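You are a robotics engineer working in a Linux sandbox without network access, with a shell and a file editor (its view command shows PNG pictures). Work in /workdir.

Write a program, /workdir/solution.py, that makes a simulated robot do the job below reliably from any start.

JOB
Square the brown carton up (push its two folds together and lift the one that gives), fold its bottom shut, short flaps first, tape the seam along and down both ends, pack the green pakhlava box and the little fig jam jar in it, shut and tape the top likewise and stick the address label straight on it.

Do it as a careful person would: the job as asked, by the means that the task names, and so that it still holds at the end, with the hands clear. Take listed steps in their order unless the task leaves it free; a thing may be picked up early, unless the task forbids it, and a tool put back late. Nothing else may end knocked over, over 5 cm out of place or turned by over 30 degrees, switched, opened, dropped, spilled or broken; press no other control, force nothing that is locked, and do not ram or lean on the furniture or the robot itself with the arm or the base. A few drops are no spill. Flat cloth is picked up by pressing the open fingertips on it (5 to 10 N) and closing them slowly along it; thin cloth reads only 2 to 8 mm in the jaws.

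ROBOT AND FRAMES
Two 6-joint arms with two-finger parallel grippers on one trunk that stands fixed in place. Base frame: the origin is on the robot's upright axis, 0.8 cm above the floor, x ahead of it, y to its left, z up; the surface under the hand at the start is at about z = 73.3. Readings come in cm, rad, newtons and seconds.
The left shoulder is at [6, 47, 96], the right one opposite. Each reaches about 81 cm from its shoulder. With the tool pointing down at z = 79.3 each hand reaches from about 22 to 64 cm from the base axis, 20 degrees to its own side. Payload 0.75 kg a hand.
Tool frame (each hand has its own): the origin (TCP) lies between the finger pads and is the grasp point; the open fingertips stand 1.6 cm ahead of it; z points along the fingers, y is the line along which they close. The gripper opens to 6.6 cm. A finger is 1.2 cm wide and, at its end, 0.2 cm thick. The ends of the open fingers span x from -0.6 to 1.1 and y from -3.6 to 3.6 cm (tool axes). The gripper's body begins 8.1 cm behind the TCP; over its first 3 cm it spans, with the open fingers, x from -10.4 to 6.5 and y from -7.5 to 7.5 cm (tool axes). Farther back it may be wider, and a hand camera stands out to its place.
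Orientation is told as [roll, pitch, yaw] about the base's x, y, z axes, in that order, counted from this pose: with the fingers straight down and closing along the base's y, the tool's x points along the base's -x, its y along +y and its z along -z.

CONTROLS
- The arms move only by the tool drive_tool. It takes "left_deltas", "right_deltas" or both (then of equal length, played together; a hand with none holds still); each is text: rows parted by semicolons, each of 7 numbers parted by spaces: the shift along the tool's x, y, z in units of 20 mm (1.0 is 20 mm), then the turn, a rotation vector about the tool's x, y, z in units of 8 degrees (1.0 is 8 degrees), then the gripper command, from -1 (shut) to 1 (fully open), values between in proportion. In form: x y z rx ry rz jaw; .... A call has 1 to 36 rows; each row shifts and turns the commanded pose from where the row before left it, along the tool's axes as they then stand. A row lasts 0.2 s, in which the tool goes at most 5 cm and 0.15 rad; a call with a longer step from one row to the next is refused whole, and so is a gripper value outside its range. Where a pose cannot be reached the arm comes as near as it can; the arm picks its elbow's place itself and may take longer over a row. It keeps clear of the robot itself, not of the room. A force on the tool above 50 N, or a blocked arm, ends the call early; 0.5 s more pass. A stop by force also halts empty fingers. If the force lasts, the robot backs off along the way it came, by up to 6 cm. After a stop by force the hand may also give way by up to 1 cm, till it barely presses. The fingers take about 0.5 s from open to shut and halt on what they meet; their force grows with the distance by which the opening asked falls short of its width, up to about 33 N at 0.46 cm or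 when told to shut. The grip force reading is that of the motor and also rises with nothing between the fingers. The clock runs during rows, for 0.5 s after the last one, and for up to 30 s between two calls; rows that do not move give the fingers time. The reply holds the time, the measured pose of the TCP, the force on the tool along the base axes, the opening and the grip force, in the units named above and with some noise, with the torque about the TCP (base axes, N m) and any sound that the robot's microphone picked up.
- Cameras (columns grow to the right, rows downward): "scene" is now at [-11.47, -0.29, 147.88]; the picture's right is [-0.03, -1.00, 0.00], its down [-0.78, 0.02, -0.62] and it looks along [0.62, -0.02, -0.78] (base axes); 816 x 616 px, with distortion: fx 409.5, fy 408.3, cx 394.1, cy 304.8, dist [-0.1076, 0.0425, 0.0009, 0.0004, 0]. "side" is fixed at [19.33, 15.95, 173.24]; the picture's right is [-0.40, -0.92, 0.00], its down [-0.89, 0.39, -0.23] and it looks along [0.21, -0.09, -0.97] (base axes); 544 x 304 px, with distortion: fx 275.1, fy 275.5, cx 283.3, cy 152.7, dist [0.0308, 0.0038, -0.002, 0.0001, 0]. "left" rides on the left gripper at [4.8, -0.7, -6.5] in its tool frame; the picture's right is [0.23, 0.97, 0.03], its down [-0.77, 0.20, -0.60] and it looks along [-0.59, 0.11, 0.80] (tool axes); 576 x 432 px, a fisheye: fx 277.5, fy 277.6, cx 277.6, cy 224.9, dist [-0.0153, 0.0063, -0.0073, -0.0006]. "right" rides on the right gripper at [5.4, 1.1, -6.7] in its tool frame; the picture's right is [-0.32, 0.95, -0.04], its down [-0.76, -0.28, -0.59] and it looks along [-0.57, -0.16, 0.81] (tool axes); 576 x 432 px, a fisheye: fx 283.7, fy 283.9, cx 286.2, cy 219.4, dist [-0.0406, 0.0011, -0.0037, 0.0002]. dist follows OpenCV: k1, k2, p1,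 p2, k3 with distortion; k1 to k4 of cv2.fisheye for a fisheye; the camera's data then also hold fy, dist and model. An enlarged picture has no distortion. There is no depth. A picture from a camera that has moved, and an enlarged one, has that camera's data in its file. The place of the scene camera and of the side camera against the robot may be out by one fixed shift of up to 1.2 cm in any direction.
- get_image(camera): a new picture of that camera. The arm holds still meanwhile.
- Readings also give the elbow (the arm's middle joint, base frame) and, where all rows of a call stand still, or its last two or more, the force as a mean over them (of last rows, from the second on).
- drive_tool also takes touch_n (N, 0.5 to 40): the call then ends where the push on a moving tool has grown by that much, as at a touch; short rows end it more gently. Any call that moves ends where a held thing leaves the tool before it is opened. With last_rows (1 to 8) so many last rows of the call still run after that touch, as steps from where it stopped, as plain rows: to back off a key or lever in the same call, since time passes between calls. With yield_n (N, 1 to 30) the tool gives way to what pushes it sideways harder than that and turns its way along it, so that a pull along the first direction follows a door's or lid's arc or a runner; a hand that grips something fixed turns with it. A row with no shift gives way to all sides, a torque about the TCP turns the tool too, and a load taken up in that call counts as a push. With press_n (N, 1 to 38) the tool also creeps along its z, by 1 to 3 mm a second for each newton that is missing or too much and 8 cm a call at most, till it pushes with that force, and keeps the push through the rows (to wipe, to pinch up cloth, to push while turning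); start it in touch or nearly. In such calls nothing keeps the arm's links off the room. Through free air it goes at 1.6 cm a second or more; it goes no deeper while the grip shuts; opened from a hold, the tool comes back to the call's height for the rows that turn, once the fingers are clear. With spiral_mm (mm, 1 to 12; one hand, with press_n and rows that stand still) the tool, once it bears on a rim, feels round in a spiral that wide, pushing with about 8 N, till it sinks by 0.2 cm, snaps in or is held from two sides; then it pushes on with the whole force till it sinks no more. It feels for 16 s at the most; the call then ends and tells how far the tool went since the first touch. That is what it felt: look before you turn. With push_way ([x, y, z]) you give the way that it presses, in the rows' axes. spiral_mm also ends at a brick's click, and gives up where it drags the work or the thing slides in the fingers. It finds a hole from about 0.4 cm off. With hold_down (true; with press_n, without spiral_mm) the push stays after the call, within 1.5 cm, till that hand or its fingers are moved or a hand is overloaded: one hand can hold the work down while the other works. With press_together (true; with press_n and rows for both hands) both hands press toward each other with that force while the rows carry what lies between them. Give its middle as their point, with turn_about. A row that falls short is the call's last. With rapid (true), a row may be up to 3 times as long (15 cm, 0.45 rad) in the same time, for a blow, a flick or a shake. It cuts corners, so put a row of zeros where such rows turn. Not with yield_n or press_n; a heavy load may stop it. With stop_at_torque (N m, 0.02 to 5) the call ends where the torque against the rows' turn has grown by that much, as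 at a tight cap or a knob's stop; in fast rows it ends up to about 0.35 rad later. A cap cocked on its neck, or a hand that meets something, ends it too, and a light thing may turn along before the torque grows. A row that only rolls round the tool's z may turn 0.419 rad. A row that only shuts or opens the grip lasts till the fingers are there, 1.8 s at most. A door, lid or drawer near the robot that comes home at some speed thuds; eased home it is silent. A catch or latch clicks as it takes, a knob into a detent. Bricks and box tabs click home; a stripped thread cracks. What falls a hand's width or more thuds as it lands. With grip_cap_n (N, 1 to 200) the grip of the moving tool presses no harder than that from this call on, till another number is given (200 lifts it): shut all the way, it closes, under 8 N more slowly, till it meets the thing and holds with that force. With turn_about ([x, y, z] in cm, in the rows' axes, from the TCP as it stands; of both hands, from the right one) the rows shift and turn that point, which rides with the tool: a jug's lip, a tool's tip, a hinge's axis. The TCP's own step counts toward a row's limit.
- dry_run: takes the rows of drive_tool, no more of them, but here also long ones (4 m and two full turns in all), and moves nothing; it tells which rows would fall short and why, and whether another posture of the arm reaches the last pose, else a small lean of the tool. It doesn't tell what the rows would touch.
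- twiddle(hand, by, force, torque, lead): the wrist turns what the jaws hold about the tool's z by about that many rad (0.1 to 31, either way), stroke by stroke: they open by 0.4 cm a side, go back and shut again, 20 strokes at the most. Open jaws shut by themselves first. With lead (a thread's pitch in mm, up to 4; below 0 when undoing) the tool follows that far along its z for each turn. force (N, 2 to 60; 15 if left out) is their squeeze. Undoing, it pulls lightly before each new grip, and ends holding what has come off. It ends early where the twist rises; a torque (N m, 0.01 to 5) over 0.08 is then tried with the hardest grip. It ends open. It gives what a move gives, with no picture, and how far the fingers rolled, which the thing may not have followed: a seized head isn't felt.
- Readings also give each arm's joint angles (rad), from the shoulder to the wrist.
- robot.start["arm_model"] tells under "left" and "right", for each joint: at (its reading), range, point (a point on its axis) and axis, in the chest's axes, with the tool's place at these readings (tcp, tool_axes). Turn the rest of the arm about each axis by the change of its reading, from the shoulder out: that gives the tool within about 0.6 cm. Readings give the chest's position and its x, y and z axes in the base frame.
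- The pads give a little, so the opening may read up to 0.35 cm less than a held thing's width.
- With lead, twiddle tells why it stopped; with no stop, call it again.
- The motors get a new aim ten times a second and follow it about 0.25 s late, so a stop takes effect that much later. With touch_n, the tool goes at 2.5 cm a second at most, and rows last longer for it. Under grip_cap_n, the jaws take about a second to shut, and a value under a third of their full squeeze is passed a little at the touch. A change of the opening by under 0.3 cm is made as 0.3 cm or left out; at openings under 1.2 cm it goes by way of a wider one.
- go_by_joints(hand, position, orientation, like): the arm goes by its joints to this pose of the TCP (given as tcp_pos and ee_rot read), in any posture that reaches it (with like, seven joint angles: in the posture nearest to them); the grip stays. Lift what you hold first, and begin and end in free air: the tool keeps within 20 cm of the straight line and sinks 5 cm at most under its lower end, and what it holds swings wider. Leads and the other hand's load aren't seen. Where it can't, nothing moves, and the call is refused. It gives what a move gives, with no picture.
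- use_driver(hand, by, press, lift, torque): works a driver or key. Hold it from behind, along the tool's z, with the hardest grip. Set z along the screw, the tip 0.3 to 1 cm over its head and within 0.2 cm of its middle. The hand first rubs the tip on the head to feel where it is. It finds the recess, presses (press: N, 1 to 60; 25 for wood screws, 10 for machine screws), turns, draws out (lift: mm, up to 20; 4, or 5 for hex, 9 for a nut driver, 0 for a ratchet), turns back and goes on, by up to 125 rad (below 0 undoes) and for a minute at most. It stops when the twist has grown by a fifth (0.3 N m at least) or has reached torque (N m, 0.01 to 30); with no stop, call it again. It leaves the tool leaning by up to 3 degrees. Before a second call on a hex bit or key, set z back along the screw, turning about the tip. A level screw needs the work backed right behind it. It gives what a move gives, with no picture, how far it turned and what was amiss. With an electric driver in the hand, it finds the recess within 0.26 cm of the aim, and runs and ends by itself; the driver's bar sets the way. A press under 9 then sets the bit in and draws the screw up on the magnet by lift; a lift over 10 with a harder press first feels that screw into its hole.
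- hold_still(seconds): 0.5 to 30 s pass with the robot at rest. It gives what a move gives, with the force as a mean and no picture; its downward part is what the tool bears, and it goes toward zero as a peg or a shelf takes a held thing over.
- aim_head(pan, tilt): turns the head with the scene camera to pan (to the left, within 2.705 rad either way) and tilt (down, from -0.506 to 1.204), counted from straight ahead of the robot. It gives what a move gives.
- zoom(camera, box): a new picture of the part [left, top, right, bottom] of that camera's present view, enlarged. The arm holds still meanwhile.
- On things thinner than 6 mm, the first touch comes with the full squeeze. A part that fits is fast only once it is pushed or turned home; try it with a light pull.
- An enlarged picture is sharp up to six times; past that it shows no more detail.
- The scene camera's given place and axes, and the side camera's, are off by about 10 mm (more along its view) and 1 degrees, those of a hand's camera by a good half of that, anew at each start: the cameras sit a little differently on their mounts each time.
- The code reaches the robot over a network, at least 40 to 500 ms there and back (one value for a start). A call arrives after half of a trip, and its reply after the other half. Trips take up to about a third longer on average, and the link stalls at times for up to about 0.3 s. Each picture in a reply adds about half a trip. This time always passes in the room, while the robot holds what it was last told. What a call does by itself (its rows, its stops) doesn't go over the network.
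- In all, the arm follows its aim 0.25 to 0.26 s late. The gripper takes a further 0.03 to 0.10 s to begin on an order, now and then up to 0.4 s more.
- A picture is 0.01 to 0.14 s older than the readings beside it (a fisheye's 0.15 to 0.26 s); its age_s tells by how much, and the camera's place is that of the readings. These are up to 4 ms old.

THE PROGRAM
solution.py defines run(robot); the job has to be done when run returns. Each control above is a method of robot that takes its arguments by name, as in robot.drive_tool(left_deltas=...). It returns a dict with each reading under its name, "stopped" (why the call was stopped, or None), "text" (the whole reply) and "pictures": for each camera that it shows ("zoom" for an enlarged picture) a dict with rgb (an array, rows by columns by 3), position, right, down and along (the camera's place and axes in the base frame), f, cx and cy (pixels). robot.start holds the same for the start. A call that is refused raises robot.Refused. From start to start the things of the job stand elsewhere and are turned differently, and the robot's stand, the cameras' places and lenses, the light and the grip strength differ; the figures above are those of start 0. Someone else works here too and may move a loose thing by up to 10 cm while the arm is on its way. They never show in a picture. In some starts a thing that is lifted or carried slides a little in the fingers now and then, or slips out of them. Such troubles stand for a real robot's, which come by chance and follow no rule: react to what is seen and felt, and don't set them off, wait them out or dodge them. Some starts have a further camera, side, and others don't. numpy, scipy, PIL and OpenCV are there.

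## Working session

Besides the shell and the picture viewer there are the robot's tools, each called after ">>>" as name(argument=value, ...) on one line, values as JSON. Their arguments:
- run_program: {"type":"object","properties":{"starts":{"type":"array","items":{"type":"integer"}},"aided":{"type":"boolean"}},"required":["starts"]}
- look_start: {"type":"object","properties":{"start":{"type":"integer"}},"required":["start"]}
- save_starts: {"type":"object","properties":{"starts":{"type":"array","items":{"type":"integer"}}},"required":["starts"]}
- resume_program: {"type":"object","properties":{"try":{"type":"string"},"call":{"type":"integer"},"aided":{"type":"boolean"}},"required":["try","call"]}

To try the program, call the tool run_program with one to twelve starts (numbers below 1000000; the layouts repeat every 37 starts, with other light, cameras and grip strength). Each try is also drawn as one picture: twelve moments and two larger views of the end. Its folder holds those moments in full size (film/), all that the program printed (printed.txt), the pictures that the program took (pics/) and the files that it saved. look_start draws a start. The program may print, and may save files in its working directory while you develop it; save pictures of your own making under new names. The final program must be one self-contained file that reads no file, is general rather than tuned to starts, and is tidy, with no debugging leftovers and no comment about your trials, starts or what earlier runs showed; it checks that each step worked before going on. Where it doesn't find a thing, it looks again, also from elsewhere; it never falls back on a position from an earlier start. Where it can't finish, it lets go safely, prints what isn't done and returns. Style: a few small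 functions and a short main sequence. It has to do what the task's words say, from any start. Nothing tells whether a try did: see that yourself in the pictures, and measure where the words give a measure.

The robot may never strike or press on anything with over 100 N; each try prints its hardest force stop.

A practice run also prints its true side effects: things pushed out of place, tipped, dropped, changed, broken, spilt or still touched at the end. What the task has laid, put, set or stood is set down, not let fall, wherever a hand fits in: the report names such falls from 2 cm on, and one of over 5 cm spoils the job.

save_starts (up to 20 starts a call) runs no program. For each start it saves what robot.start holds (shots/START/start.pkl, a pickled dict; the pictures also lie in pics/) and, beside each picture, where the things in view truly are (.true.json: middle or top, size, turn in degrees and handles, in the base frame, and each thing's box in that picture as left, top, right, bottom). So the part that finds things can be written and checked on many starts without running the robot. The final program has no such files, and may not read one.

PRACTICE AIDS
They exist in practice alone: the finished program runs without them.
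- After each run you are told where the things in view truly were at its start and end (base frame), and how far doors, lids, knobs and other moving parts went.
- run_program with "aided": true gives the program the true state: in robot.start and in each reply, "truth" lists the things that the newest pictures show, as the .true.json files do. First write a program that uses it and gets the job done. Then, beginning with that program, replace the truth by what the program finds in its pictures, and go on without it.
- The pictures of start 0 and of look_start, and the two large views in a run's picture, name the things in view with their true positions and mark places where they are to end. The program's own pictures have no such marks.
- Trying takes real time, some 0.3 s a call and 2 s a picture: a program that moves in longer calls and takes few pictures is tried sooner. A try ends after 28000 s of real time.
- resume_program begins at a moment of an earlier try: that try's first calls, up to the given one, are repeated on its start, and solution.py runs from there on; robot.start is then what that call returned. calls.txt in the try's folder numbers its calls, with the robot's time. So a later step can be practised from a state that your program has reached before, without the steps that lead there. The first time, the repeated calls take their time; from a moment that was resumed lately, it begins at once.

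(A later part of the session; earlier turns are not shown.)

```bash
        find_stance(job, stance - 1, stance)
    if job.stance != stance:
        raise Trouble("the carton did not turn over")


def fetch_back(job):
    """Carries the carton back to the work spot if it has been moved off it."""
    offset = difference(find(job, CARTON), job.work_spot)
    if norm(offset[:3]) > 5.5 or norm(offset[3:]) > 16:
        tumble(job, 0)
''')
sub('''    arms = job.arms
    close_in(job, CARTON, lambda _: pair(job.rim, lambda k: above(at_short_flap(''','''    arms = job.arms
    fetch_back(job)
    close_in(job, CARTON, lambda _: pair(job.rim, lambda k: above(at_short_flap(''')
sub('''    job.upper_flaps[SHORT_FLAPS] = 70
    find(job, CARTON)
''','''    confirm_flaps(job, SHORT_FLAPS, 70)
''')
sub('''    rest = job.upper_flaps[index]
''','''    rest = job.upper_flaps[index]
    if job.failures and k > 0:
        fold_short_flaps(job)
''')
sub('''    job.upper_flaps[index], job.upper_flaps[SHORT_FLAPS] = 40, 88
''','''    job.angle, job.upper_flaps[SHORT_FLAPS] = 90, 88
    confirm_flaps(job, index, 40)
''')
sub('''    job.upper_flaps[LONG_FLAPS] = 52
    arms.move(RIGHT, rim @ inward(-1, END + 3, 0, 12, 50), speed=17)
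    find(job, CARTON)
''','''    job.upper_flaps[LONG_FLAPS] = 52
    arms.move(RIGHT, rim @ inward(-1, END + 3, 0, 12, 50), speed=17)
    if gap > 2.5:
        raise Trouble("the long flaps did not go flat")
''')
sub('''np.array([45, 60, 75, 88, 88]))))
    arms.wait(6)
''','''np.array([45, 60, 75, 88, 88]))))
    arms.wait(6)
    gap = max(place(arm.at - rim)[Z] for arm in arms.values())
''')
sub('''TAPE_UP = [(17, 2, -15, 0, 0), (14.5, -4.1, -32, 0, 0), (12.6, -4.1, -32, -4, 0), (12.6, -1.2, -32, -3.5, 0)]''',
'''TAPE_START = [(17, 2, -15, 0, 0), (14.8, -4.1, -32, 0, 0), (12.6, -4.1, -32, -3, 0)]
TAPE_UP = [(12.6, -4.1, -32, -4, 0), (12.6, -1.2, -32, -3.5, 0)]''')
fun('lay_tape','''
def lay_tape(job):
    """Up the right end wall, along the seam and down the left end wall, where the blade cuts it."""
    def roll(stations, speed=4):
        arms.move(RIGHT, seam @ gun_at(stations) @ arm.load.grip, push=np.array(stations)[:, 3:] @ seam[:3, [X, Z]].T, speed=speed)
        return place(inv(seam) @ arm.at @ arm.nose)[[X, Z]] - stations[-1][:2]  # how far off the carton keeps the roller

    def to_seam(_):
        return {RIGHT: Way(job.rim @ gun_at(TAPE_START + TAPE_ON + TAPE_ALONG) @ arm.load.grip),
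                LEFT: Way(job.rim @ above(ON_SEAM, 7), WIDE_OPEN)}

    arms, arm = job.arms, job.arms[RIGHT]
    close_in(job, CARTON, to_seam)
    find_gun_in_hand(job)
    job.travel(to_seam(job.carton))
    arms.move(LEFT, job.rim @ above(ON_SEAM, 6), push=np.outer([0, 18], DOWN), speed=6)
    seam = job.rim
    seam = seam @ shift(0.7 * roll(TAPE_START, 3)[0])
    seam = seam @ shift(roll(TAPE_UP, 3)[0])
    seam = seam @ shift(z=roll(TAPE_ON)[1])
    arms.move(LEFT, job.rim @ [shift(-3, 0, 5) @ ON_SEAM, shift(z=4) @ BESIDE_SEAM, BESIDE_SEAM], [5, 0, 0], np.outer([0, 0, 18], DOWN))
    job.upper_flaps[:] = 90
    roll(TAPE_ALONG)
    roll(TAPE_DOWN, 1.5)
    for station in TAPE_CUT:
        roll([station])
        if "snap" in arms.report:
            break
    arms.move(RIGHT, seam @ gun_at([(-15.5, -3, 0), (-15.5, 6, -20), (0, 8, -10)]) @ arm.load.grip, speed=6)
    rise(job, 4, LEFT, back=5)
''')
sub('''        self.robot = robot

    def call(self, control, **arguments):
        reply = getattr(self.robot, control)(**arguments)
''','''        self.robot, self.report = robot, ""

    def call(self, control, **arguments):
        reply = getattr(self.robot, control)(**arguments)
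        self.report = reply["text"]
''')
sub('''"out of reach" in reply["text"]''','''"out of reach" in self.report''')
fun('tape_seam','''
def tape_seam(job):
    if not job.arms[RIGHT].load.name:
        fetch_back(job)
    take_gun(job)
    lay_tape(job)
    attempt(job, set_down, RIGHT, (job.gun_home if job.stance == TOP_UP else job.arms[RIGHT].load.thing).frame)
    check_tape(job)
''')
sub('''    attempt(job, set_down, RIGHT, (job.gun_home if job.stance == TOP_UP else job.arms[RIGHT].load.thing).frame)
''','''    attempt(job, lay_gun, (job.gun_home if job.stance == TOP_UP else job.arms[RIGHT].load.thing).frame)
''')
sub('''def make_room(job):''','''def lay_gun(job, frame):
    take_gun(job)
    set_down(job, RIGHT, frame)
    offset = difference(find(job, GUN), frame)
    if norm(offset[:3]) > 3 or norm(offset[3:]) > 18:
        raise Trouble("the tape gun did not come to lie in its place")


def make_room(job):''')
sub('''        take_gun(job)
        set_down(job, RIGHT, shift(y=-next(''','''        lay_gun(job, shift(y=-next(''')
sub('''    distance = place(inv(job.carton) @ goal)[X]''','''    distance = place(inv(find(job, CARTON)) @ goal)[X]''')
fun('pack','''
def put_in(job, name):
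    arms, thing = job.arms, job.arms[LEFT].load.thing
    lead = np.array([1, 1, 0.8, 0, 0]) * (2 if name == BOX else -1.5)
    poses = shift(lead, 0, [21, 14, 8, 4.5, 0]) @ SEATS[name] @ spin(Y, [-16, -11, -5, 0, 0]) @ item_grip(name, thing.size)
    ways = close_in(job, CARTON, lambda carton: {LEFT: Way(carton @ poses)})
    arms.glide(ways, speed=6)
    arms[LEFT].load, job.things[name] = NO_LOAD, thing
    arms.grip(LEFT, WIDE_OPEN)
    arms.move(LEFT, ways[LEFT].poses[::-1])
    job.park(LEFT)


def pack(job, name):
    if not job.arms[LEFT].load.name and not (job.failures and is_packed(job, name)):
        take_item(job, name)
    if job.arms[LEFT].load.name:
        put_in(job, name)
    if not is_packed(job, name):
        raise Trouble(f"the {name} does not show in the carton")
    del job.things[name]
''')
sub('''def is_packed(job, name):
''','''def is_packed(job, name):
    job.park()
    find(job, CARTON)
''')
sub('''    arms.move(LEFT, ways[LEFT].poses[::-1])
    job.park(LEFT)
''','''    arms.move(LEFT, ways[LEFT].poses[::-1])
''')
fun('stick_label','''
def take_label(job):
    """Pinches the label where it overhangs its feeder and draws it off."""
    def to_label(label):
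        grips = aim(-2.2, -4.4, 0, np.arange(30, 61, 5), 22, -90)
        best = roomiest(room(LEFT, label @ grips, shift(z=[0, -4]), [PLATFORM, *BODY, *job.blocks(CARTON)], 3),
                        room(LEFT, label @ drawn[1] @ grips, shift(), BODY),
                        room(LEFT, job.rim @ LABEL_SEAT @ grips, shift()), np.linspace(5, 3, len(grips)))
        back = shift(*-4 * grips[best, :2, Z])
        return {LEFT: Way(label @ above([back, shift()], 5) @ grips[best], 3)}

    arms, drawn = job.arms, shift(0, [-2.5, -5, -3], [0.8, 5, 14])
    ways = close_in(job, LABEL, to_label)
    label = job.things[LABEL]
    grip = inv(label.frame) @ ways[LEFT].poses[-1]
    arms.glide(ways, speed=6)
    arms.grip(LEFT, 0)
    arms[LEFT].load = Load(LABEL, label, grip, 0, np.array([(0, 0, 0, 4), (0, 3, -1, 4)]))
    arms.move(LEFT, label.frame @ drawn @ grip, speed=5)


def stick_label(job):
    """The left hand lays the label on; the right one presses it down and wipes it flat."""
    arms, presser = job.arms, aim([2, 2, -5], 2.8, [5, 0.6, 0.6], 130, 65)
    if not arms[LEFT].load.name:
        take_label(job)
    seated = LABEL_SEAT @ arms[LEFT].load.grip
    close_in(job, CARTON, lambda _: {LEFT: Way(job.rim @ above(seated, 10)), RIGHT: Way(job.rim @ shift(13, 0, 4) @ presser[0], 3)})
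    arms.move(LEFT, job.rim @ shift(z=[6, 0.4]) @ seated, speed=3)
    arms.move(RIGHT, job.rim @ presser[:2], push=np.outer([0, 4], DOWN))
    arms[LEFT].load = NO_LOAD
    arms.move(LEFT, job.rim @ shift(z=0.9) @ seated @ shift(z=[0, 0, 0, 0, -7]), 1.3, speed=3)
    arms.move(RIGHT, job.rim @ presser[2], push=4 * DOWN, speed=5)
    rise(job, 6, back=3)
    job.park()
    find(job, CARTON)
    check_label(job, job.rim @ LABEL_SEAT)
''')
s=open(f).read(); s=s[:s.index('def attempt(job')]
s=s.replace('def back_off(job):','# ------------------------------------------------------------------ the job\n\n\ndef back_off(job):')
s+='''def attempt(job, step, *arguments):
    """Does the step, and again where it goes wrong."""
    troubles = []
    for job.failures in range(3):
        try:
            return step(job, *arguments)
        except (Trouble, job.robot.Refused) as trouble:
            troubles.append(trouble)
            back_off(job)
    raise Trouble(troubles[0])


def give_up(job):
    """Puts back what the hands hold and takes them clear."""
    for hand, arm in job.arms.items():
        with suppress(Trouble, job.robot.Refused):
            if arm.load.name:
                set_down(job, hand, arm.load.thing.frame)
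            job.park(hand)


def shutting(end):
    return [(f"fold the {end}'s short flaps", fold_short_flaps),
            (f"crease the {end}'s far flap", crease_long_flap, 1),
            (f"crease the {end}'s near flap", crease_long_flap, -1),
            (f"press the {end} shut", shut_long_flaps),
            (f"tape the {end}", tape_seam)]


STEPS = [("match the camera to the arms", get_ready),
         ("find the things", survey),
         ("make room for the right hand", make_room),
         ("square the carton up", square_up),
         ("stand it bottom up", turn_to, BOTTOM_UP),
         *shutting("bottom"),
         ("lay it on its side", turn_to, TOP_NEAR),
         ("stand it upright", turn_to, TOP_UP),
         ("slide it toward the goods", lambda job: slide_to(job, job.pack_spot)),
         ("open it wide", spread_long_flaps),
         (f"pack the {BOX}", pack, BOX),
         (f"pack the {JAR}", pack, JAR),
         ("slide it back", lambda job: slide_to(job, job.work_spot)),
         *shutting("top"),
         ("stick the label on", stick_label)]


def run(robot):
    job = Job(robot)
    for done, (_, *step) in enumerate(STEPS):
        try:
            attempt(job, *step)
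        except Trouble as trouble:
            give_up(job)
            print(f"Stopped: {trouble}. Not done: {'; '.join(name for name, *_ in STEPS[done:])}.")
            return
    print("The carton is packed, taped at both ends and labelled.")
'''
open(f,'w').write(s)
sub("[1.5, 1.5, 14, *model.spans]","[1.5, 1.5, min(turns, 14), *model.spans]")
EOF
PYTHONPATH=. python3 /tmp/e.py
cat > src/z_dev.py <<'EOF'


# ======================= DEV HOOK =======================
import pickle, traceback, time
np.set_printoptions(precision=1, suppress=True, linewidth=200)
_LOG = open('log.txt', 'w'); _REC = open('rec.pkl', 'wb'); _N = [CALL0, 0.0, '']
NAMES = 'ready survey room square t1 bshort bfar bnear blong btape t2 t3 slide spread box jar back tshort tfar tnear tlong ttape label'.split()
def log(*a): print(*a, file=_LOG, flush=True)
def F(v, n=1): return ','.join('%.*f' % (n, x) for x in v)
def FF(T): return F(place(T)) + '/%.0f' % yaw_of(T)
class Spy:
    def __init__(s, r): s.r = r; s.start = r.start; s.Refused = r.Refused; s.truth = {}
    def __getattr__(s, name):
        def f(**k):
            r = getattr(s.r, name)(**k); _N[0] += 1; _N[1] = r.get('clock', _N[1]); s.last = r
            if r.get('pictures') and name == 'zoom': s.truth = {t['name']: t for t in r.get('truth', [])}; s.pic = r['pictures']['zoom']; s.cam = k['camera']
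            return r
        return f
_call = Arms.call
def call(self, control, **k):
    try: _call(self, control, **k)
    finally:
        r = self.robot.last
        who = [f for f in traceback.extract_stack() if f.name not in ('call', 'spy', 'play', 'glide', 'move', 'run', '<lambda>', 'wait', 'attempt', 'sweep')][-1]
        hs = [h for h in HANDS if h + '_deltas' in k or k.get('hand') == h]
        extra = [l for l in r['text'].split('\n') if not l.startswith(('clock', 'left_', 'right_', 'left joints', 'right joints', 'chest', 'head', 'stops so'))]
        log('  .', _N[0], '%s:%d' % (who.name, who.lineno), *['%s e=%s r%.0f F=%s w%.1f' % (h[0], F(place(self[h].at - self[h].pose)), norm(difference(self[h].at, self[h].pose)[3:]), F(r.get(h + '_ft_force', []), 0), self[h].opening) for h in hs], *([] if FAKE else extra))
        a = self[RIGHT]
        if who.name == 'roll': log('    roller', F(place(inv(JOB.rim) @ a.at @ a.nose)), 'q', F(a.measured, 0))
        if who.name == 'open_to': log('    chord', '%.2f' % norm(place(a.at @ shift(y=-a.opening / 2) - self[LEFT].at @ shift(-0.5))))
        if _N[2] in OPT.get('trace', '').split(','):
            look_at(JOB, CARTON); record(JOB, 'trace')
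            if CARTON in JOB.robot.truth: log('     ', _N[0], FF(inv(JOB.carton) @ true_carton(JOB)), true_text(JOB))
Arms.call = call
def true_carton(job):
    T = job.robot.truth; c = T.get(CARTON)
    if not c: return None
    st = job.stance; yaw = wrap(c['yaw'] + 70, 180) - 70
    th = [t['now'] for n, t in T.items() if n.endswith(('left wall', 'right wall'))] + [180 - t['now'] for n, t in T.items() if n.endswith('back wall')] + [88]
    return spot(*c['centre'][:2], job.table, yaw) @ shift(7.5 * cos(th[0]), {2: 7.7, 4: -7.7}.get(st, 0))
def true_text(job):
    T = job.robot.truth; c = T.get(CARTON)
    if not c: return ''
    dz = c['centre'][2] - job.table - [.2, .2, 12.7, 15.6, 5.3][job.stance]; dt = c.get('tilt', 0) - [0, 0, 90, 180, 90][job.stance]
    return ('dz%.1f tilt %s ' % (dz, dt) if abs(dz) > .55 or abs(dt) > 1 else '') + ' '.join(sorted(''.join(w[0] for w in n.split()[2:4])[::-1] + '=%d' % t['now'] for n, t in T.items() if abs(t.get('now', 0)) > 2.5 and 'back wall' not in n))
def record(job, kind, **extra):
    if FAKE: return
    cv2.imwrite('v%03d.jpg' % _N[0], np.ascontiguousarray(job.robot.pic['rgb'][..., ::-1]), [cv2.IMWRITE_JPEG_QUALITY, 96, cv2.IMWRITE_JPEG_SAMPLING_FACTOR, cv2.IMWRITE_JPEG_SAMPLING_FACTOR_444])
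    pickle.dump(dict(n=_N[0], kind=kind, cam=job.robot.cam, step=_N[2], pic={k: v for k, v in job.robot.pic.items() if k != 'rgb'}, truth=job.robot.truth, state=snapshot(job), **extra), _REC); _REC.flush()
def plain(v):
    if isinstance(v, Block): return ('B', v.frame, v.size)
    if isinstance(v, Load): return ('L', [plain(x) for x in v])
    if isinstance(v, dict): return {k: plain(x) for k, x in v.items() if k != 'rgb'}
    if isinstance(v, list): return [plain(x) for x in v]
    return v
def rich(v):
    if isinstance(v, tuple) and len(v) == 2 and isinstance(v[0], str): return Load(*rich(v[1]))
    if isinstance(v, tuple) and len(v) == 3 and isinstance(v[0], str): return Block(*v[1:])
    if isinstance(v, dict): return {k: rich(x) for k, x in v.items()}
    if isinstance(v, list): return [rich(x) for x in v]
    return v
def snapshot(job): return plain(dict(job={k: v for k, v in vars(job).items() if k not in ('robot', 'arms')}, arms={h: vars(a) for h, a in job.arms.items()}))
def wrapped(name, after):
    inner = globals()[name]
    def f(*a):
        out = inner(*a)
        try: after(out, *a)
        except Exception as e: log('hook error', name, repr(e))
        return out
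    globals()[name] = f
def _located(out, job, picture, model):
    q, f, v = out; record(job, model.name, frame=picture.frame, grey=picture.grey, result=out); t = job.robot.truth.get(model.name)
    T = None if not t else true_carton(job) if model.name == CARTON else spot(*t['centre'], t['yaw'])
    log(' ', _N[0], 'SEE', model.name.split()[-1], job.robot.cam[0], 'q%.2f' % q, FF(f), 'd', FF(inv(model.frame) @ f), 'v', F(v[:1] if model.name == CARTON else v * 100, 0), *(['err', F(place(f - T)[:2]) + '/%.1f' % wrap(yaw_of(f) - yaw_of(T), 180), true_text(job) if model.name == CARTON else ''] if t else []))
wrapped('locate', _located)
def _gun(out, job):
    a = job.arms[RIGHT]; record(job, 'held ' + GUN); log('  gun: grip', F(place(a.load.grip)), 'dip %.0f' % atan(-a.load.grip[2, 2], a.load.grip[0, 2]))
wrapped('find_gun_in_hand', _gun)
def _tape(out, picture, xs, zs):
    c = [np.log(np.median(colours_at(picture, xs, y + np.linspace(-0.8, 0.8, 9), zs), 0) + 4) for y in (-4.8, 0, 4.8)]; d = c[1] - (c[0] + c[2]) / 2
    if np.size(xs) == 1: record(JOB, 'tape', frame=JOB.rim @ picture.frame)
    log('  TAPE %.0f' % np.mean(xs), '%.2f' % (d @ (2, -1, 0)), F(d * 100, 0), out)
wrapped('shows_tape', _tape)
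def _packed(out, job, name): record(job, 'packed ' + name); log('  PACKED', out)
wrapped('is_packed', _packed)
wrapped('calibrate', lambda out, job: log('CAL cam', F(difference(job.mount, np.eye(4)), 2), *[F(a.zeros, 2) for a in job.arms.values()]))
wrapped('choose_spots', lambda out, job: log('  work', FF(job.work_spot), 'pack', FF(job.pack_spot), 'edge', FF(job.edge), 'table %.2f' % job.table, *[F(job.things[n].size) for n in (BOX, JAR)]))
wrapped('roomiest', lambda i, *rooms: log('  rooms', traceback.extract_stack()[-3].name, i, F(np.array(rooms)[:, i])))
wrapped('best_fit', lambda out, signs, shape, spans: spans == [4, 4, 30] and log('  LABEL', F(out), '%.2f' % np.average(signs, weights=shape(*out))))
_back = back_off
def back_off(job):
    import sys
    log('RETRY', sys.exc_info()[1]); _back(job)
if FAKE:
    def find(job, name, leeway=0):
        look_at(job, name)
        if name == CARTON:
            if job.angle < 9: job.carton = true_carton(job)
            return job.carton
        if _N[2] == 'survey':
            t = job.robot.truth[name]; job.things[name] = Block(spot(*t['centre'][:2], job.table + 7.5 * (name == LABEL), t['yaw']), np.array(t['size']) * ((.83, .83, 1) if name == JAR else 1))
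        return job.things[name].frame
    def find_table(job): look(job, (45, 0, 74), 9); job.table = job.robot.truth[CARTON]['foot_top_z'][0]; job.edge = spot(np.clip(place(true_carton(job))[0] - 13, 21, 31.5), -5, job.table, 0)
    def see_fingertips(picture, arm): return [(t, project(picture, place(arm.at @ shift(*t)))) for t in np.array([(0, 3, 0), (0, -3, 0)])]
    _feel = feel_table
    def feel_table(job):
        with suppress(Trouble): _feel(job)
        rise(job, 10, LEFT)
    def find_gun_in_hand(job): job.arms[RIGHT].load = job.arms[RIGHT].load._replace(grip=aim(-2.9, -1.75, 1, 0, 60, 180))
    def confirm_flaps(job, which, angle): job.upper_flaps[which] = angle
    def is_packed(job, name): job.park(); return True
    find_stance = check_label = shows_tape = lambda *a: True
def run(robot):
    global JOB
    spy = Spy(robot)
    if RESUME: spy.start = spy.hold_still(seconds=0.5)
    JOB = job = Job(spy); first = 0
    if RESUME:
        s = rich(pickle.loads(RESUME)); vars(job).update(s['job']); first = NAMES.index(FROM)
        job.lens['rgb'] = np.zeros((616, 816, 3), np.uint8)
        for h in HANDS: vars(job.arms[h]).update(s['arms'][h]); job.arms[h].read(spy.start)
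    try:
        for name, (_, *step) in list(zip(NAMES, STEPS, strict=True))[first:]:
            _N[2] = name; log('STEP', name, _N[0], 't=%.0f' % _N[1]); pickle.dump((_N[0], snapshot(job)), open('at_%s.pkl' % name, 'wb'))
            if name == UNTIL: break
            attempt(job, *step)
        log('DONE', _N[0], 't=%.0f' % _N[1])
    except Exception as e:
        log('FAILED', _N[2], repr(e), [(f.name, f.lineno) for f in traceback.extract_tb(e.__traceback__)[1:]])
        if isinstance(e, Trouble): give_up(job)
    if not FAKE and job.carton is not None:
        look_at(job, CARTON); record(job, 'end')
EOF
sed -i "s/'text':'heard: rip'/'text':'heard: rip'/; s/{6:5.5,20:4.7}/{6:5.5,20:4.5}/" dev/fake2.py; sed -i 's/s\/ pack \[^ \]+\/\//s\/ table [^|]*\/\//' fk.sh; ./fk.sh | cut -c1-260
```

```text
0 work 41.5,-12.0/-56 pack 35.9,-3.7/-56 edge 31.5,-5.0/0| DONE 343 t=728 ready.r.q4=0 bshort.r.q2=0 label.both.gap=-3
1 work 41.5,-16.0/-59 pack 35.3,-5.7/-59 edge 31.5,-5.0/0| DONE 337 t=704 ready.r.q4=0 btape.l.q2=0 jar.l.q2=0 label.both.gap=-3
2 work 41.5,-12.0,76.7/-56 pack 35.9,-3.7,76.7/-56 edge 31.4,-5.0/0| DONE 344 t=746 ready.r.q4=0 bshort.r.q2=0 blong.r.q2=0 label.both.gap=-3
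3 work 40.0,-12.0,76.2/-56 pack 34.4,-3.7,76.2/-56 edge 28.4,-5.0/0| DONE 338 t=718 ready.r.q4=0 label.both.gap=-3
4 work 41.5,-12.0/-56 pack 35.9,-3.7/-56 edge 31.5,-5.0/0| DONE 333 t=709 ready.r.q4=0 bshort.r.q2=0 jar.l.addre=0.1 label.both.gap=-3
5 work 40.0,-12.0,76.4/-56 pack 34.4,-3.7,76.4/-56 edge 25.6,-5.0/0| DONE 337 t=711 ready.r.q4=0 label.both.gap=-3
6 work 41.5,-12.0/-56 pack 35.9,-3.7/-56 edge 31.5,-5.0/0| DONE 332 t=704 ready.r.q4=0 bshort.r.q2=0 label.both.gap=-3
7 work 40.0,-12.0/-56 pack 34.4,-3.7/-56 edge 28.5,-5.0/0| DONE 336 t=715 ready.r.q4=0 label.both.gap=-3
8 work 38.5,-10.0,76.7/-53 pack 33.7,-3.6,76.7/-53 edge 27.1,-5.0/0| DONE 337 t=712 ready.r.q4=0 label.both.gap=-3
9 work 40.0,-12.0/-56 pack 34.4,-3.7/-56 edge 27.8,-5.0/0| DONE 335 t=703 ready.r.q4=0 btape.r.q3=0 ttape.r.q3=0 label.both.gap=-3
10 work 40.0,-12.0,76.7/-56 pack 34.4,-3.7,76.7/-56 edge 29.3,-5.0/0| DONE 339 t=726 ready.r.q4=0 box.l.littl=0.2 label.both.gap=-3
11 work 41.5,-12.0/-56 pack 35.9,-3.7/-56 edge 31.5,-5.0/0| DONE 337 t=695 ready.r.q4=0 survey.l.q2=0 square.l.q1=0 bshort.r.q2=0 label.both.gap=-3
12 work 40.0,-12.0,76.5/-56 pack 34.4,-3.7,76.5/-56 edge 28.0,-5.0/0| DONE 337 t=711 ready.r.q4=0 label.both.gap=-3
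13 work 41.5,-12.0,76.7/-56 pack 35.9,-3.7,76.7/-56 edge 31.5,-5.0/0| DONE 344 t=735 ready.r.q4=0 square.l.q1=0 bshort.r.q2=0 blong.r.q2=0 label.both.gap=-3
14 work 40.0,-12.0,76.9/-56 pack 34.4,-3.7,76.9/-56 edge 27.3,-5.0/0| DONE 327 t=687 ready.r.q4=0 label.both.gap=-3
15 work 41.5,-12.0/-56 pack 35.9,-3.7/-56 edge 31.5,-5.0/0| DONE 337 t=715 ready.r.q4=0 bshort.r.q2=0 label.both.gap=-3
16 work 37.0,-12.0,77.0/-53 pack 32.2,-5.6,77.0/-53 edge 24.1,-5.0/0| DONE 337 t=711 ready.r.q4=0 t1.r.q4=0 label.both.gap=-3
17 work 40.0,-12.0/-56 pack 34.4,-3.7/-56 edge 26.3,-5.0/0| DONE 335 t=695 ready.r.q4=0 label.both.gap=-3
18 work 40.0,-12.0/-56 pack 34.4,-3.7/-56 edge 28.6,-5.0/0| DONE 331 t=698 ready.r.q4=0 label.both.gap=-3
19 work 38.5,-10.0/-53 pack 33.7,-3.6/-53 edge 24.5,-5.0/0| DONE 336 t=704 ready.r.q4=0 btape.r.q3=0 ttape.r.q3=0 label.both.gap=-3
```

```bash
cd /workdir && ls && wc -l src/*.py && cat build.py && cat src/z_dev.py
```

```text
bot.sh
build.py
dev
drift.py
ed.py
fk.sh
last.sh
lg.sh
m.png
m2.png
mont.py
pics
runs
shots
sm.sh
solution.py
src
src_069
src_072
src_075
start0
tl.sh
  183 src/a_geometry.py
  240 src/b_arms.py
   86 src/c_things.py
  299 src/d_vision.py
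  646 src/e_steps.py
  132 src/z_dev.py
 1586 total
"""build.py [final] | [fake] [until=STEP] [from=RUN:STEP]"""
import sys,glob,pickle
a=dict((x.split('=')+[''])[:2] for x in sys.argv[1:])
src=''.join(open(f).read() for f in sorted(glob.glob('/workdir/src/[a-y]_*.py')))
if 'final' not in a:
    res,frm,n=None,None,0
    if 'from' in a:
        run,frm=a['from'].split(':'); d=glob.glob(f'/workdir/runs/{run}*')[0]; n,s=pickle.load(open(f'{d}/at_{frm}.pkl','rb')); res=pickle.dumps(s); print('resume',d.split('/')[-1],'call',n)
    src+=f"\nFAKE={'fake' in a}; UNTIL={a.get('until')!r}; FROM={frm!r}; CALL0={n}; OPT={a!r}\nRESUME={res!r}\n"+open('/workdir/src/z_dev.py').read()+(open('/workdir/'+a['x']).read() if 'x' in a else '')
open('/tmp/fake_solution.py' if 'fake' in a else '/workdir/solution.py','w').write(src)


# ======================= DEV HOOK =======================
import pickle, traceback, time
np.set_printoptions(precision=1, suppress=True, linewidth=200)
_LOG = open('log.txt', 'w'); _REC = open('rec.pkl', 'wb'); _N = [CALL0, 0.0, '']
NAMES = 'ready survey room square t1 bshort bfar bnear blong btape t2 t3 slide spread box jar back tshort tfar tnear tlong ttape label'.split()
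def log(*a): print(*a, file=_LOG, flush=True)
def F(v, n=1): return ','.join('%.*f' % (n, x) for x in v)
def FF(T): return F(place(T)) + '/%.0f' % yaw_of(T)
class Spy:
    def __init__(s, r): s.r = r; s.start = r.start; s.Refused = r.Refused; s.truth = {}
    def __getattr__(s, name):
        def f(**k):
            r = getattr(s.r, name)(**k); _N[0] += 1; _N[1] = r.get('clock', _N[1]); s.last = r
            if r.get('pictures') and name == 'zoom': s.truth = {t['name']: t for t in r.get('truth', [])}; s.pic = r['pictures']['zoom']; s.cam = k['camera']
            return r
        return f
_call = Arms.call
def call(self, control, **k):
    try: _call(self, control, **k)
    finally:
        r = self.robot.last
        who = [f for f in traceback.extract_stack() if f.name not in ('call', 'spy', 'play', 'glide', 'move', 'run', '<lambda>', 'wait', 'attempt', 'sweep')][-1]
        hs = [h for h in HANDS if h + '_deltas' in k or k.get('hand') == h]
        extra = [l for l in r['text'].split('\n') if not l.startswith(('clock', 'left_', 'right_', 'left joints', 'right joints', 'chest', 'head', 'stops so'))]
        log('  .', _N[0], '%s:%d' % (who.name, who.lineno), *['%s e=%s r%.0f F=%s w%.1f' % (h[0], F(place(self[h].at - self[h].pose)), norm(difference(self[h].at, self[h].pose)[3:]), F(r.get(h + '_ft_force', []), 0), self[h].opening) for h in hs], *([] if FAKE else extra))
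        a = self[RIGHT]
        if who.name == 'roll': log('    roller', F(place(inv(JOB.rim) @ a.at @ a.nose)), 'q', F(a.measured, 0))
        if who.name == 'open_to': log('    chord', '%.2f' % norm(place(a.at @ shift(y=-a.opening / 2) - self[LEFT].at @ shift(-0.5))))
        if _N[2] in OPT.get('trace', '').split(','):
            look_at(JOB, CARTON); record(JOB, 'trace')
            if CARTON in JOB.robot.truth: log('     ', _N[0], FF(inv(JOB.carton) @ true_carton(JOB)), true_text(JOB))
Arms.call = call
def true_carton(job):
    T = job.robot.truth; c = T.get(CARTON)
    if not c: return None
    st = job.stance; yaw = wrap(c['yaw'] + 70, 180) - 70
    th = [t['now'] for n, t in T.items() if n.endswith(('left wall', 'right wall'))] + [180 - t['now'] for n, t in T.items() if n.endswith('back wall')] + [88]
    return spot(*c['centre'][:2], job.table, yaw) @ shift(7.5 * cos(th[0]), {2: 7.7, 4: -7.7}.get(st, 0))
def true_text(job):
    T = job.robot.truth; c = T.get(CARTON)
    if not c: return ''
    dz = c['centre'][2] - job.table - [.2, .2, 12.7, 15.6, 5.3][job.stance]; dt = c.get('tilt', 0) - [0, 0, 90, 180, 90][job.stance]
    return ('dz%.1f tilt %s ' % (dz, dt) if abs(dz) > .55 or abs(dt) > 1 else '') + ' '.join(sorted(''.join(w[0] for w in n.split()[2:4])[::-1] + '=%d' % t['now'] for n, t in T.items() if abs(t.get('now', 0)) > 2.5 and 'back wall' not in n))
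def record(job, kind, **extra):
    if FAKE: return
    cv2.imwrite('v%03d.jpg' % _N[0], np.ascontiguousarray(job.robot.pic['rgb'][..., ::-1]), [cv2.IMWRITE_JPEG_QUALITY, 96, cv2.IMWRITE_JPEG_SAMPLING_FACTOR, cv2.IMWRITE_JPEG_SAMPLING_FACTOR_444])
    pickle.dump(dict(n=_N[0], kind=kind, cam=job.robot.cam, step=_N[2], pic={k: v for k, v in job.robot.pic.items() if k != 'rgb'}, truth=job.robot.truth, state=snapshot(job), **extra), _REC); _REC.flush()
def plain(v):
    if isinstance(v, Block): return ('B', v.frame, v.size)
    if isinstance(v, Load): return ('L', [plain(x) for x in v])
    if isinstance(v, dict): return {k: plain(x) for k, x in v.items() if k != 'rgb'}
    if isinstance(v, list): return [plain(x) for x in v]
    return v
def rich(v):
    if isinstance(v, tuple) and len(v) == 2 and isinstance(v[0], str): return Load(*rich(v[1]))
    if isinstance(v, tuple) and len(v) == 3 and isinstance(v[0], str): return Block(*v[1:])
    if isinstance(v, dict): return {k: rich(x) for k, x in v.items()}
    if isinstance(v, list): return [rich(x) for x in v]
    return v
def snapshot(job): return plain(dict(job={k: v for k, v in vars(job).items() if k not in ('robot', 'arms')}, arms={h: vars(a) for h, a in job.arms.items()}))
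def wrapped(name, after):
    inner = globals()[name]
    def f(*a):
        out = inner(*a)
        try: after(out, *a)
        except Exception as e: log('hook error', name, repr(e))
        return out
    globals()[name] = f
def _located(out, job, picture, model):
    q, f, v = out; record(job, model.name, frame=picture.frame, grey=picture.grey, result=out); t = job.robot.truth.get(model.name)
    T = None if not t else true_carton(job) if model.name == CARTON else spot(*t['centre'], t['yaw'])
    log(' ', _N[0], 'SEE', model.name.split()[-1], job.robot.cam[0], 'q%.2f' % q, FF(f), 'd', FF(inv(model.frame) @ f), 'v', F(v[:1] if model.name == CARTON else v * 100, 0), *(['err', F(place(f - T)[:2]) + '/%.1f' % wrap(yaw_of(f) - yaw_of(T), 180), true_text(job) if model.name == CARTON else ''] if t else []))
wrapped('locate', _located)
def _gun(out, job):
    a = job.arms[RIGHT]; record(job, 'held ' + GUN); log('  gun: grip', F(place(a.load.grip)), 'dip %.0f' % atan(-a.load.grip[2, 2], a.load.grip[0, 2]))
wrapped('find_gun_in_hand', _gun)
def _tape(out, picture, xs, zs):
    c = [np.log(np.median(colours_at(picture, xs, y + np.linspace(-0.8, 0.8, 9), zs), 0) + 4) for y in (-4.8, 0, 4.8)]; d = c[1] - (c[0] + c[2]) / 2
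    if np.size(xs) == 1: record(JOB, 'tape', frame=JOB.rim @ picture.frame)
    log('  TAPE %.0f' % np.mean(xs), '%.2f' % (d @ (2, -1, 0)), F(d * 100, 0), out)
wrapped('shows_tape', _tape)
def _packed(out, job, name): record(job, 'packed ' + name); log('  PACKED', out)
wrapped('is_packed', _packed)
wrapped('calibrate', lambda out, job: log('CAL cam', F(difference(job.mount, np.eye(4)), 2), *[F(a.zeros, 2) for a in job.arms.values()]))
wrapped('choose_spots', lambda out, job: log('  work', FF(job.work_spot), 'pack', FF(job.pack_spot), 'edge', FF(job.edge), 'table %.2f' % job.table, *[F(job.things[n].size) for n in (BOX, JAR)]))
wrapped('roomiest', lambda i, *rooms: log('  rooms', traceback.extract_stack()[-3].name, i, F(np.array(rooms)[:, i])))
wrapped('best_fit', lambda out, signs, shape, spans: spans == [4, 4, 30] and log('  LABEL', F(out), '%.2f' % np.average(signs, weights=shape(*out))))
_back = back_off
def back_off(job):
    import sys
    log('RETRY', sys.exc_info()[1]); _back(job)
if FAKE:
    def find(job, name, leeway=0):
        look_at(job, name)
        if name == CARTON:
            if job.angle < 9: job.carton = true_carton(job)
            return job.carton
        if _N[2] == 'survey':
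            t = job.robot.truth[name]; job.things[name] = Block(spot(*t['centre'][:2], job.table + 7.5 * (name == LABEL), t['yaw']), np.array(t['size']) * ((.83, .83, 1) if name == JAR else 1))
        return job.things[name].frame
    def find_table(job): look(job, (45, 0, 74), 9); job.table = job.robot.truth[CARTON]['foot_top_z'][0]; job.edge = spot(np.clip(place(true_carton(job))[0] - 13, 21, 31.5), -5, job.table, 0)
    def see_fingertips(picture, arm): return [(t, project(picture, place(arm.at @ shift(*t)))) for t in np.array([(0, 3, 0), (0, -3, 0)])]
    _feel = feel_table
    def feel_table(job):
        with suppress(Trouble): _feel(job)
        rise(job, 10, LEFT)
    def find_gun_in_hand(job): job.arms[RIGHT].load = job.arms[RIGHT].load._replace(grip=aim(-2.9, -1.75, 1, 0, 60, 180))
    def confirm_flaps(job, which, angle): job.upper_flaps[which] = angle
    def is_packed(job, name): job.park(); return True
    find_stance = check_label = shows_tape = lambda *a: True
def run(robot):
    global JOB
    spy = Spy(robot)
    if RESUME: spy.start = spy.hold_still(seconds=0.5)
    JOB = job = Job(spy); first = 0
    if RESUME:
        s = rich(pickle.loads(RESUME)); vars(job).update(s['job']); first = NAMES.index(FROM)
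        job.lens['rgb'] = np.zeros((616, 816, 3), np.uint8)
        for h in HANDS: vars(job.arms[h]).update(s['arms'][h]); job.arms[h].read(spy.start)
    try:
        for name, (_, *step) in list(zip(NAMES, STEPS, strict=True))[first:]:
            _N[2] = name; log('STEP', name, _N[0], 't=%.0f' % _N[1]); pickle.dump((_N[0], snapshot(job)), open('at_%s.pkl' % name, 'wb'))
            if name == UNTIL: break
            attempt(job, *step)
        log('DONE', _N[0], 't=%.0f' % _N[1])
    except Exception as e:
        log('FAILED', _N[2], repr(e), [(f.name, f.lineno) for f in traceback.extract_tb(e.__traceback__)[1:]])
        if isinstance(e, Trouble): give_up(job)
    if not FAKE and job.carton is not None:
        look_at(job, CARTON); record(job, 'end')
```

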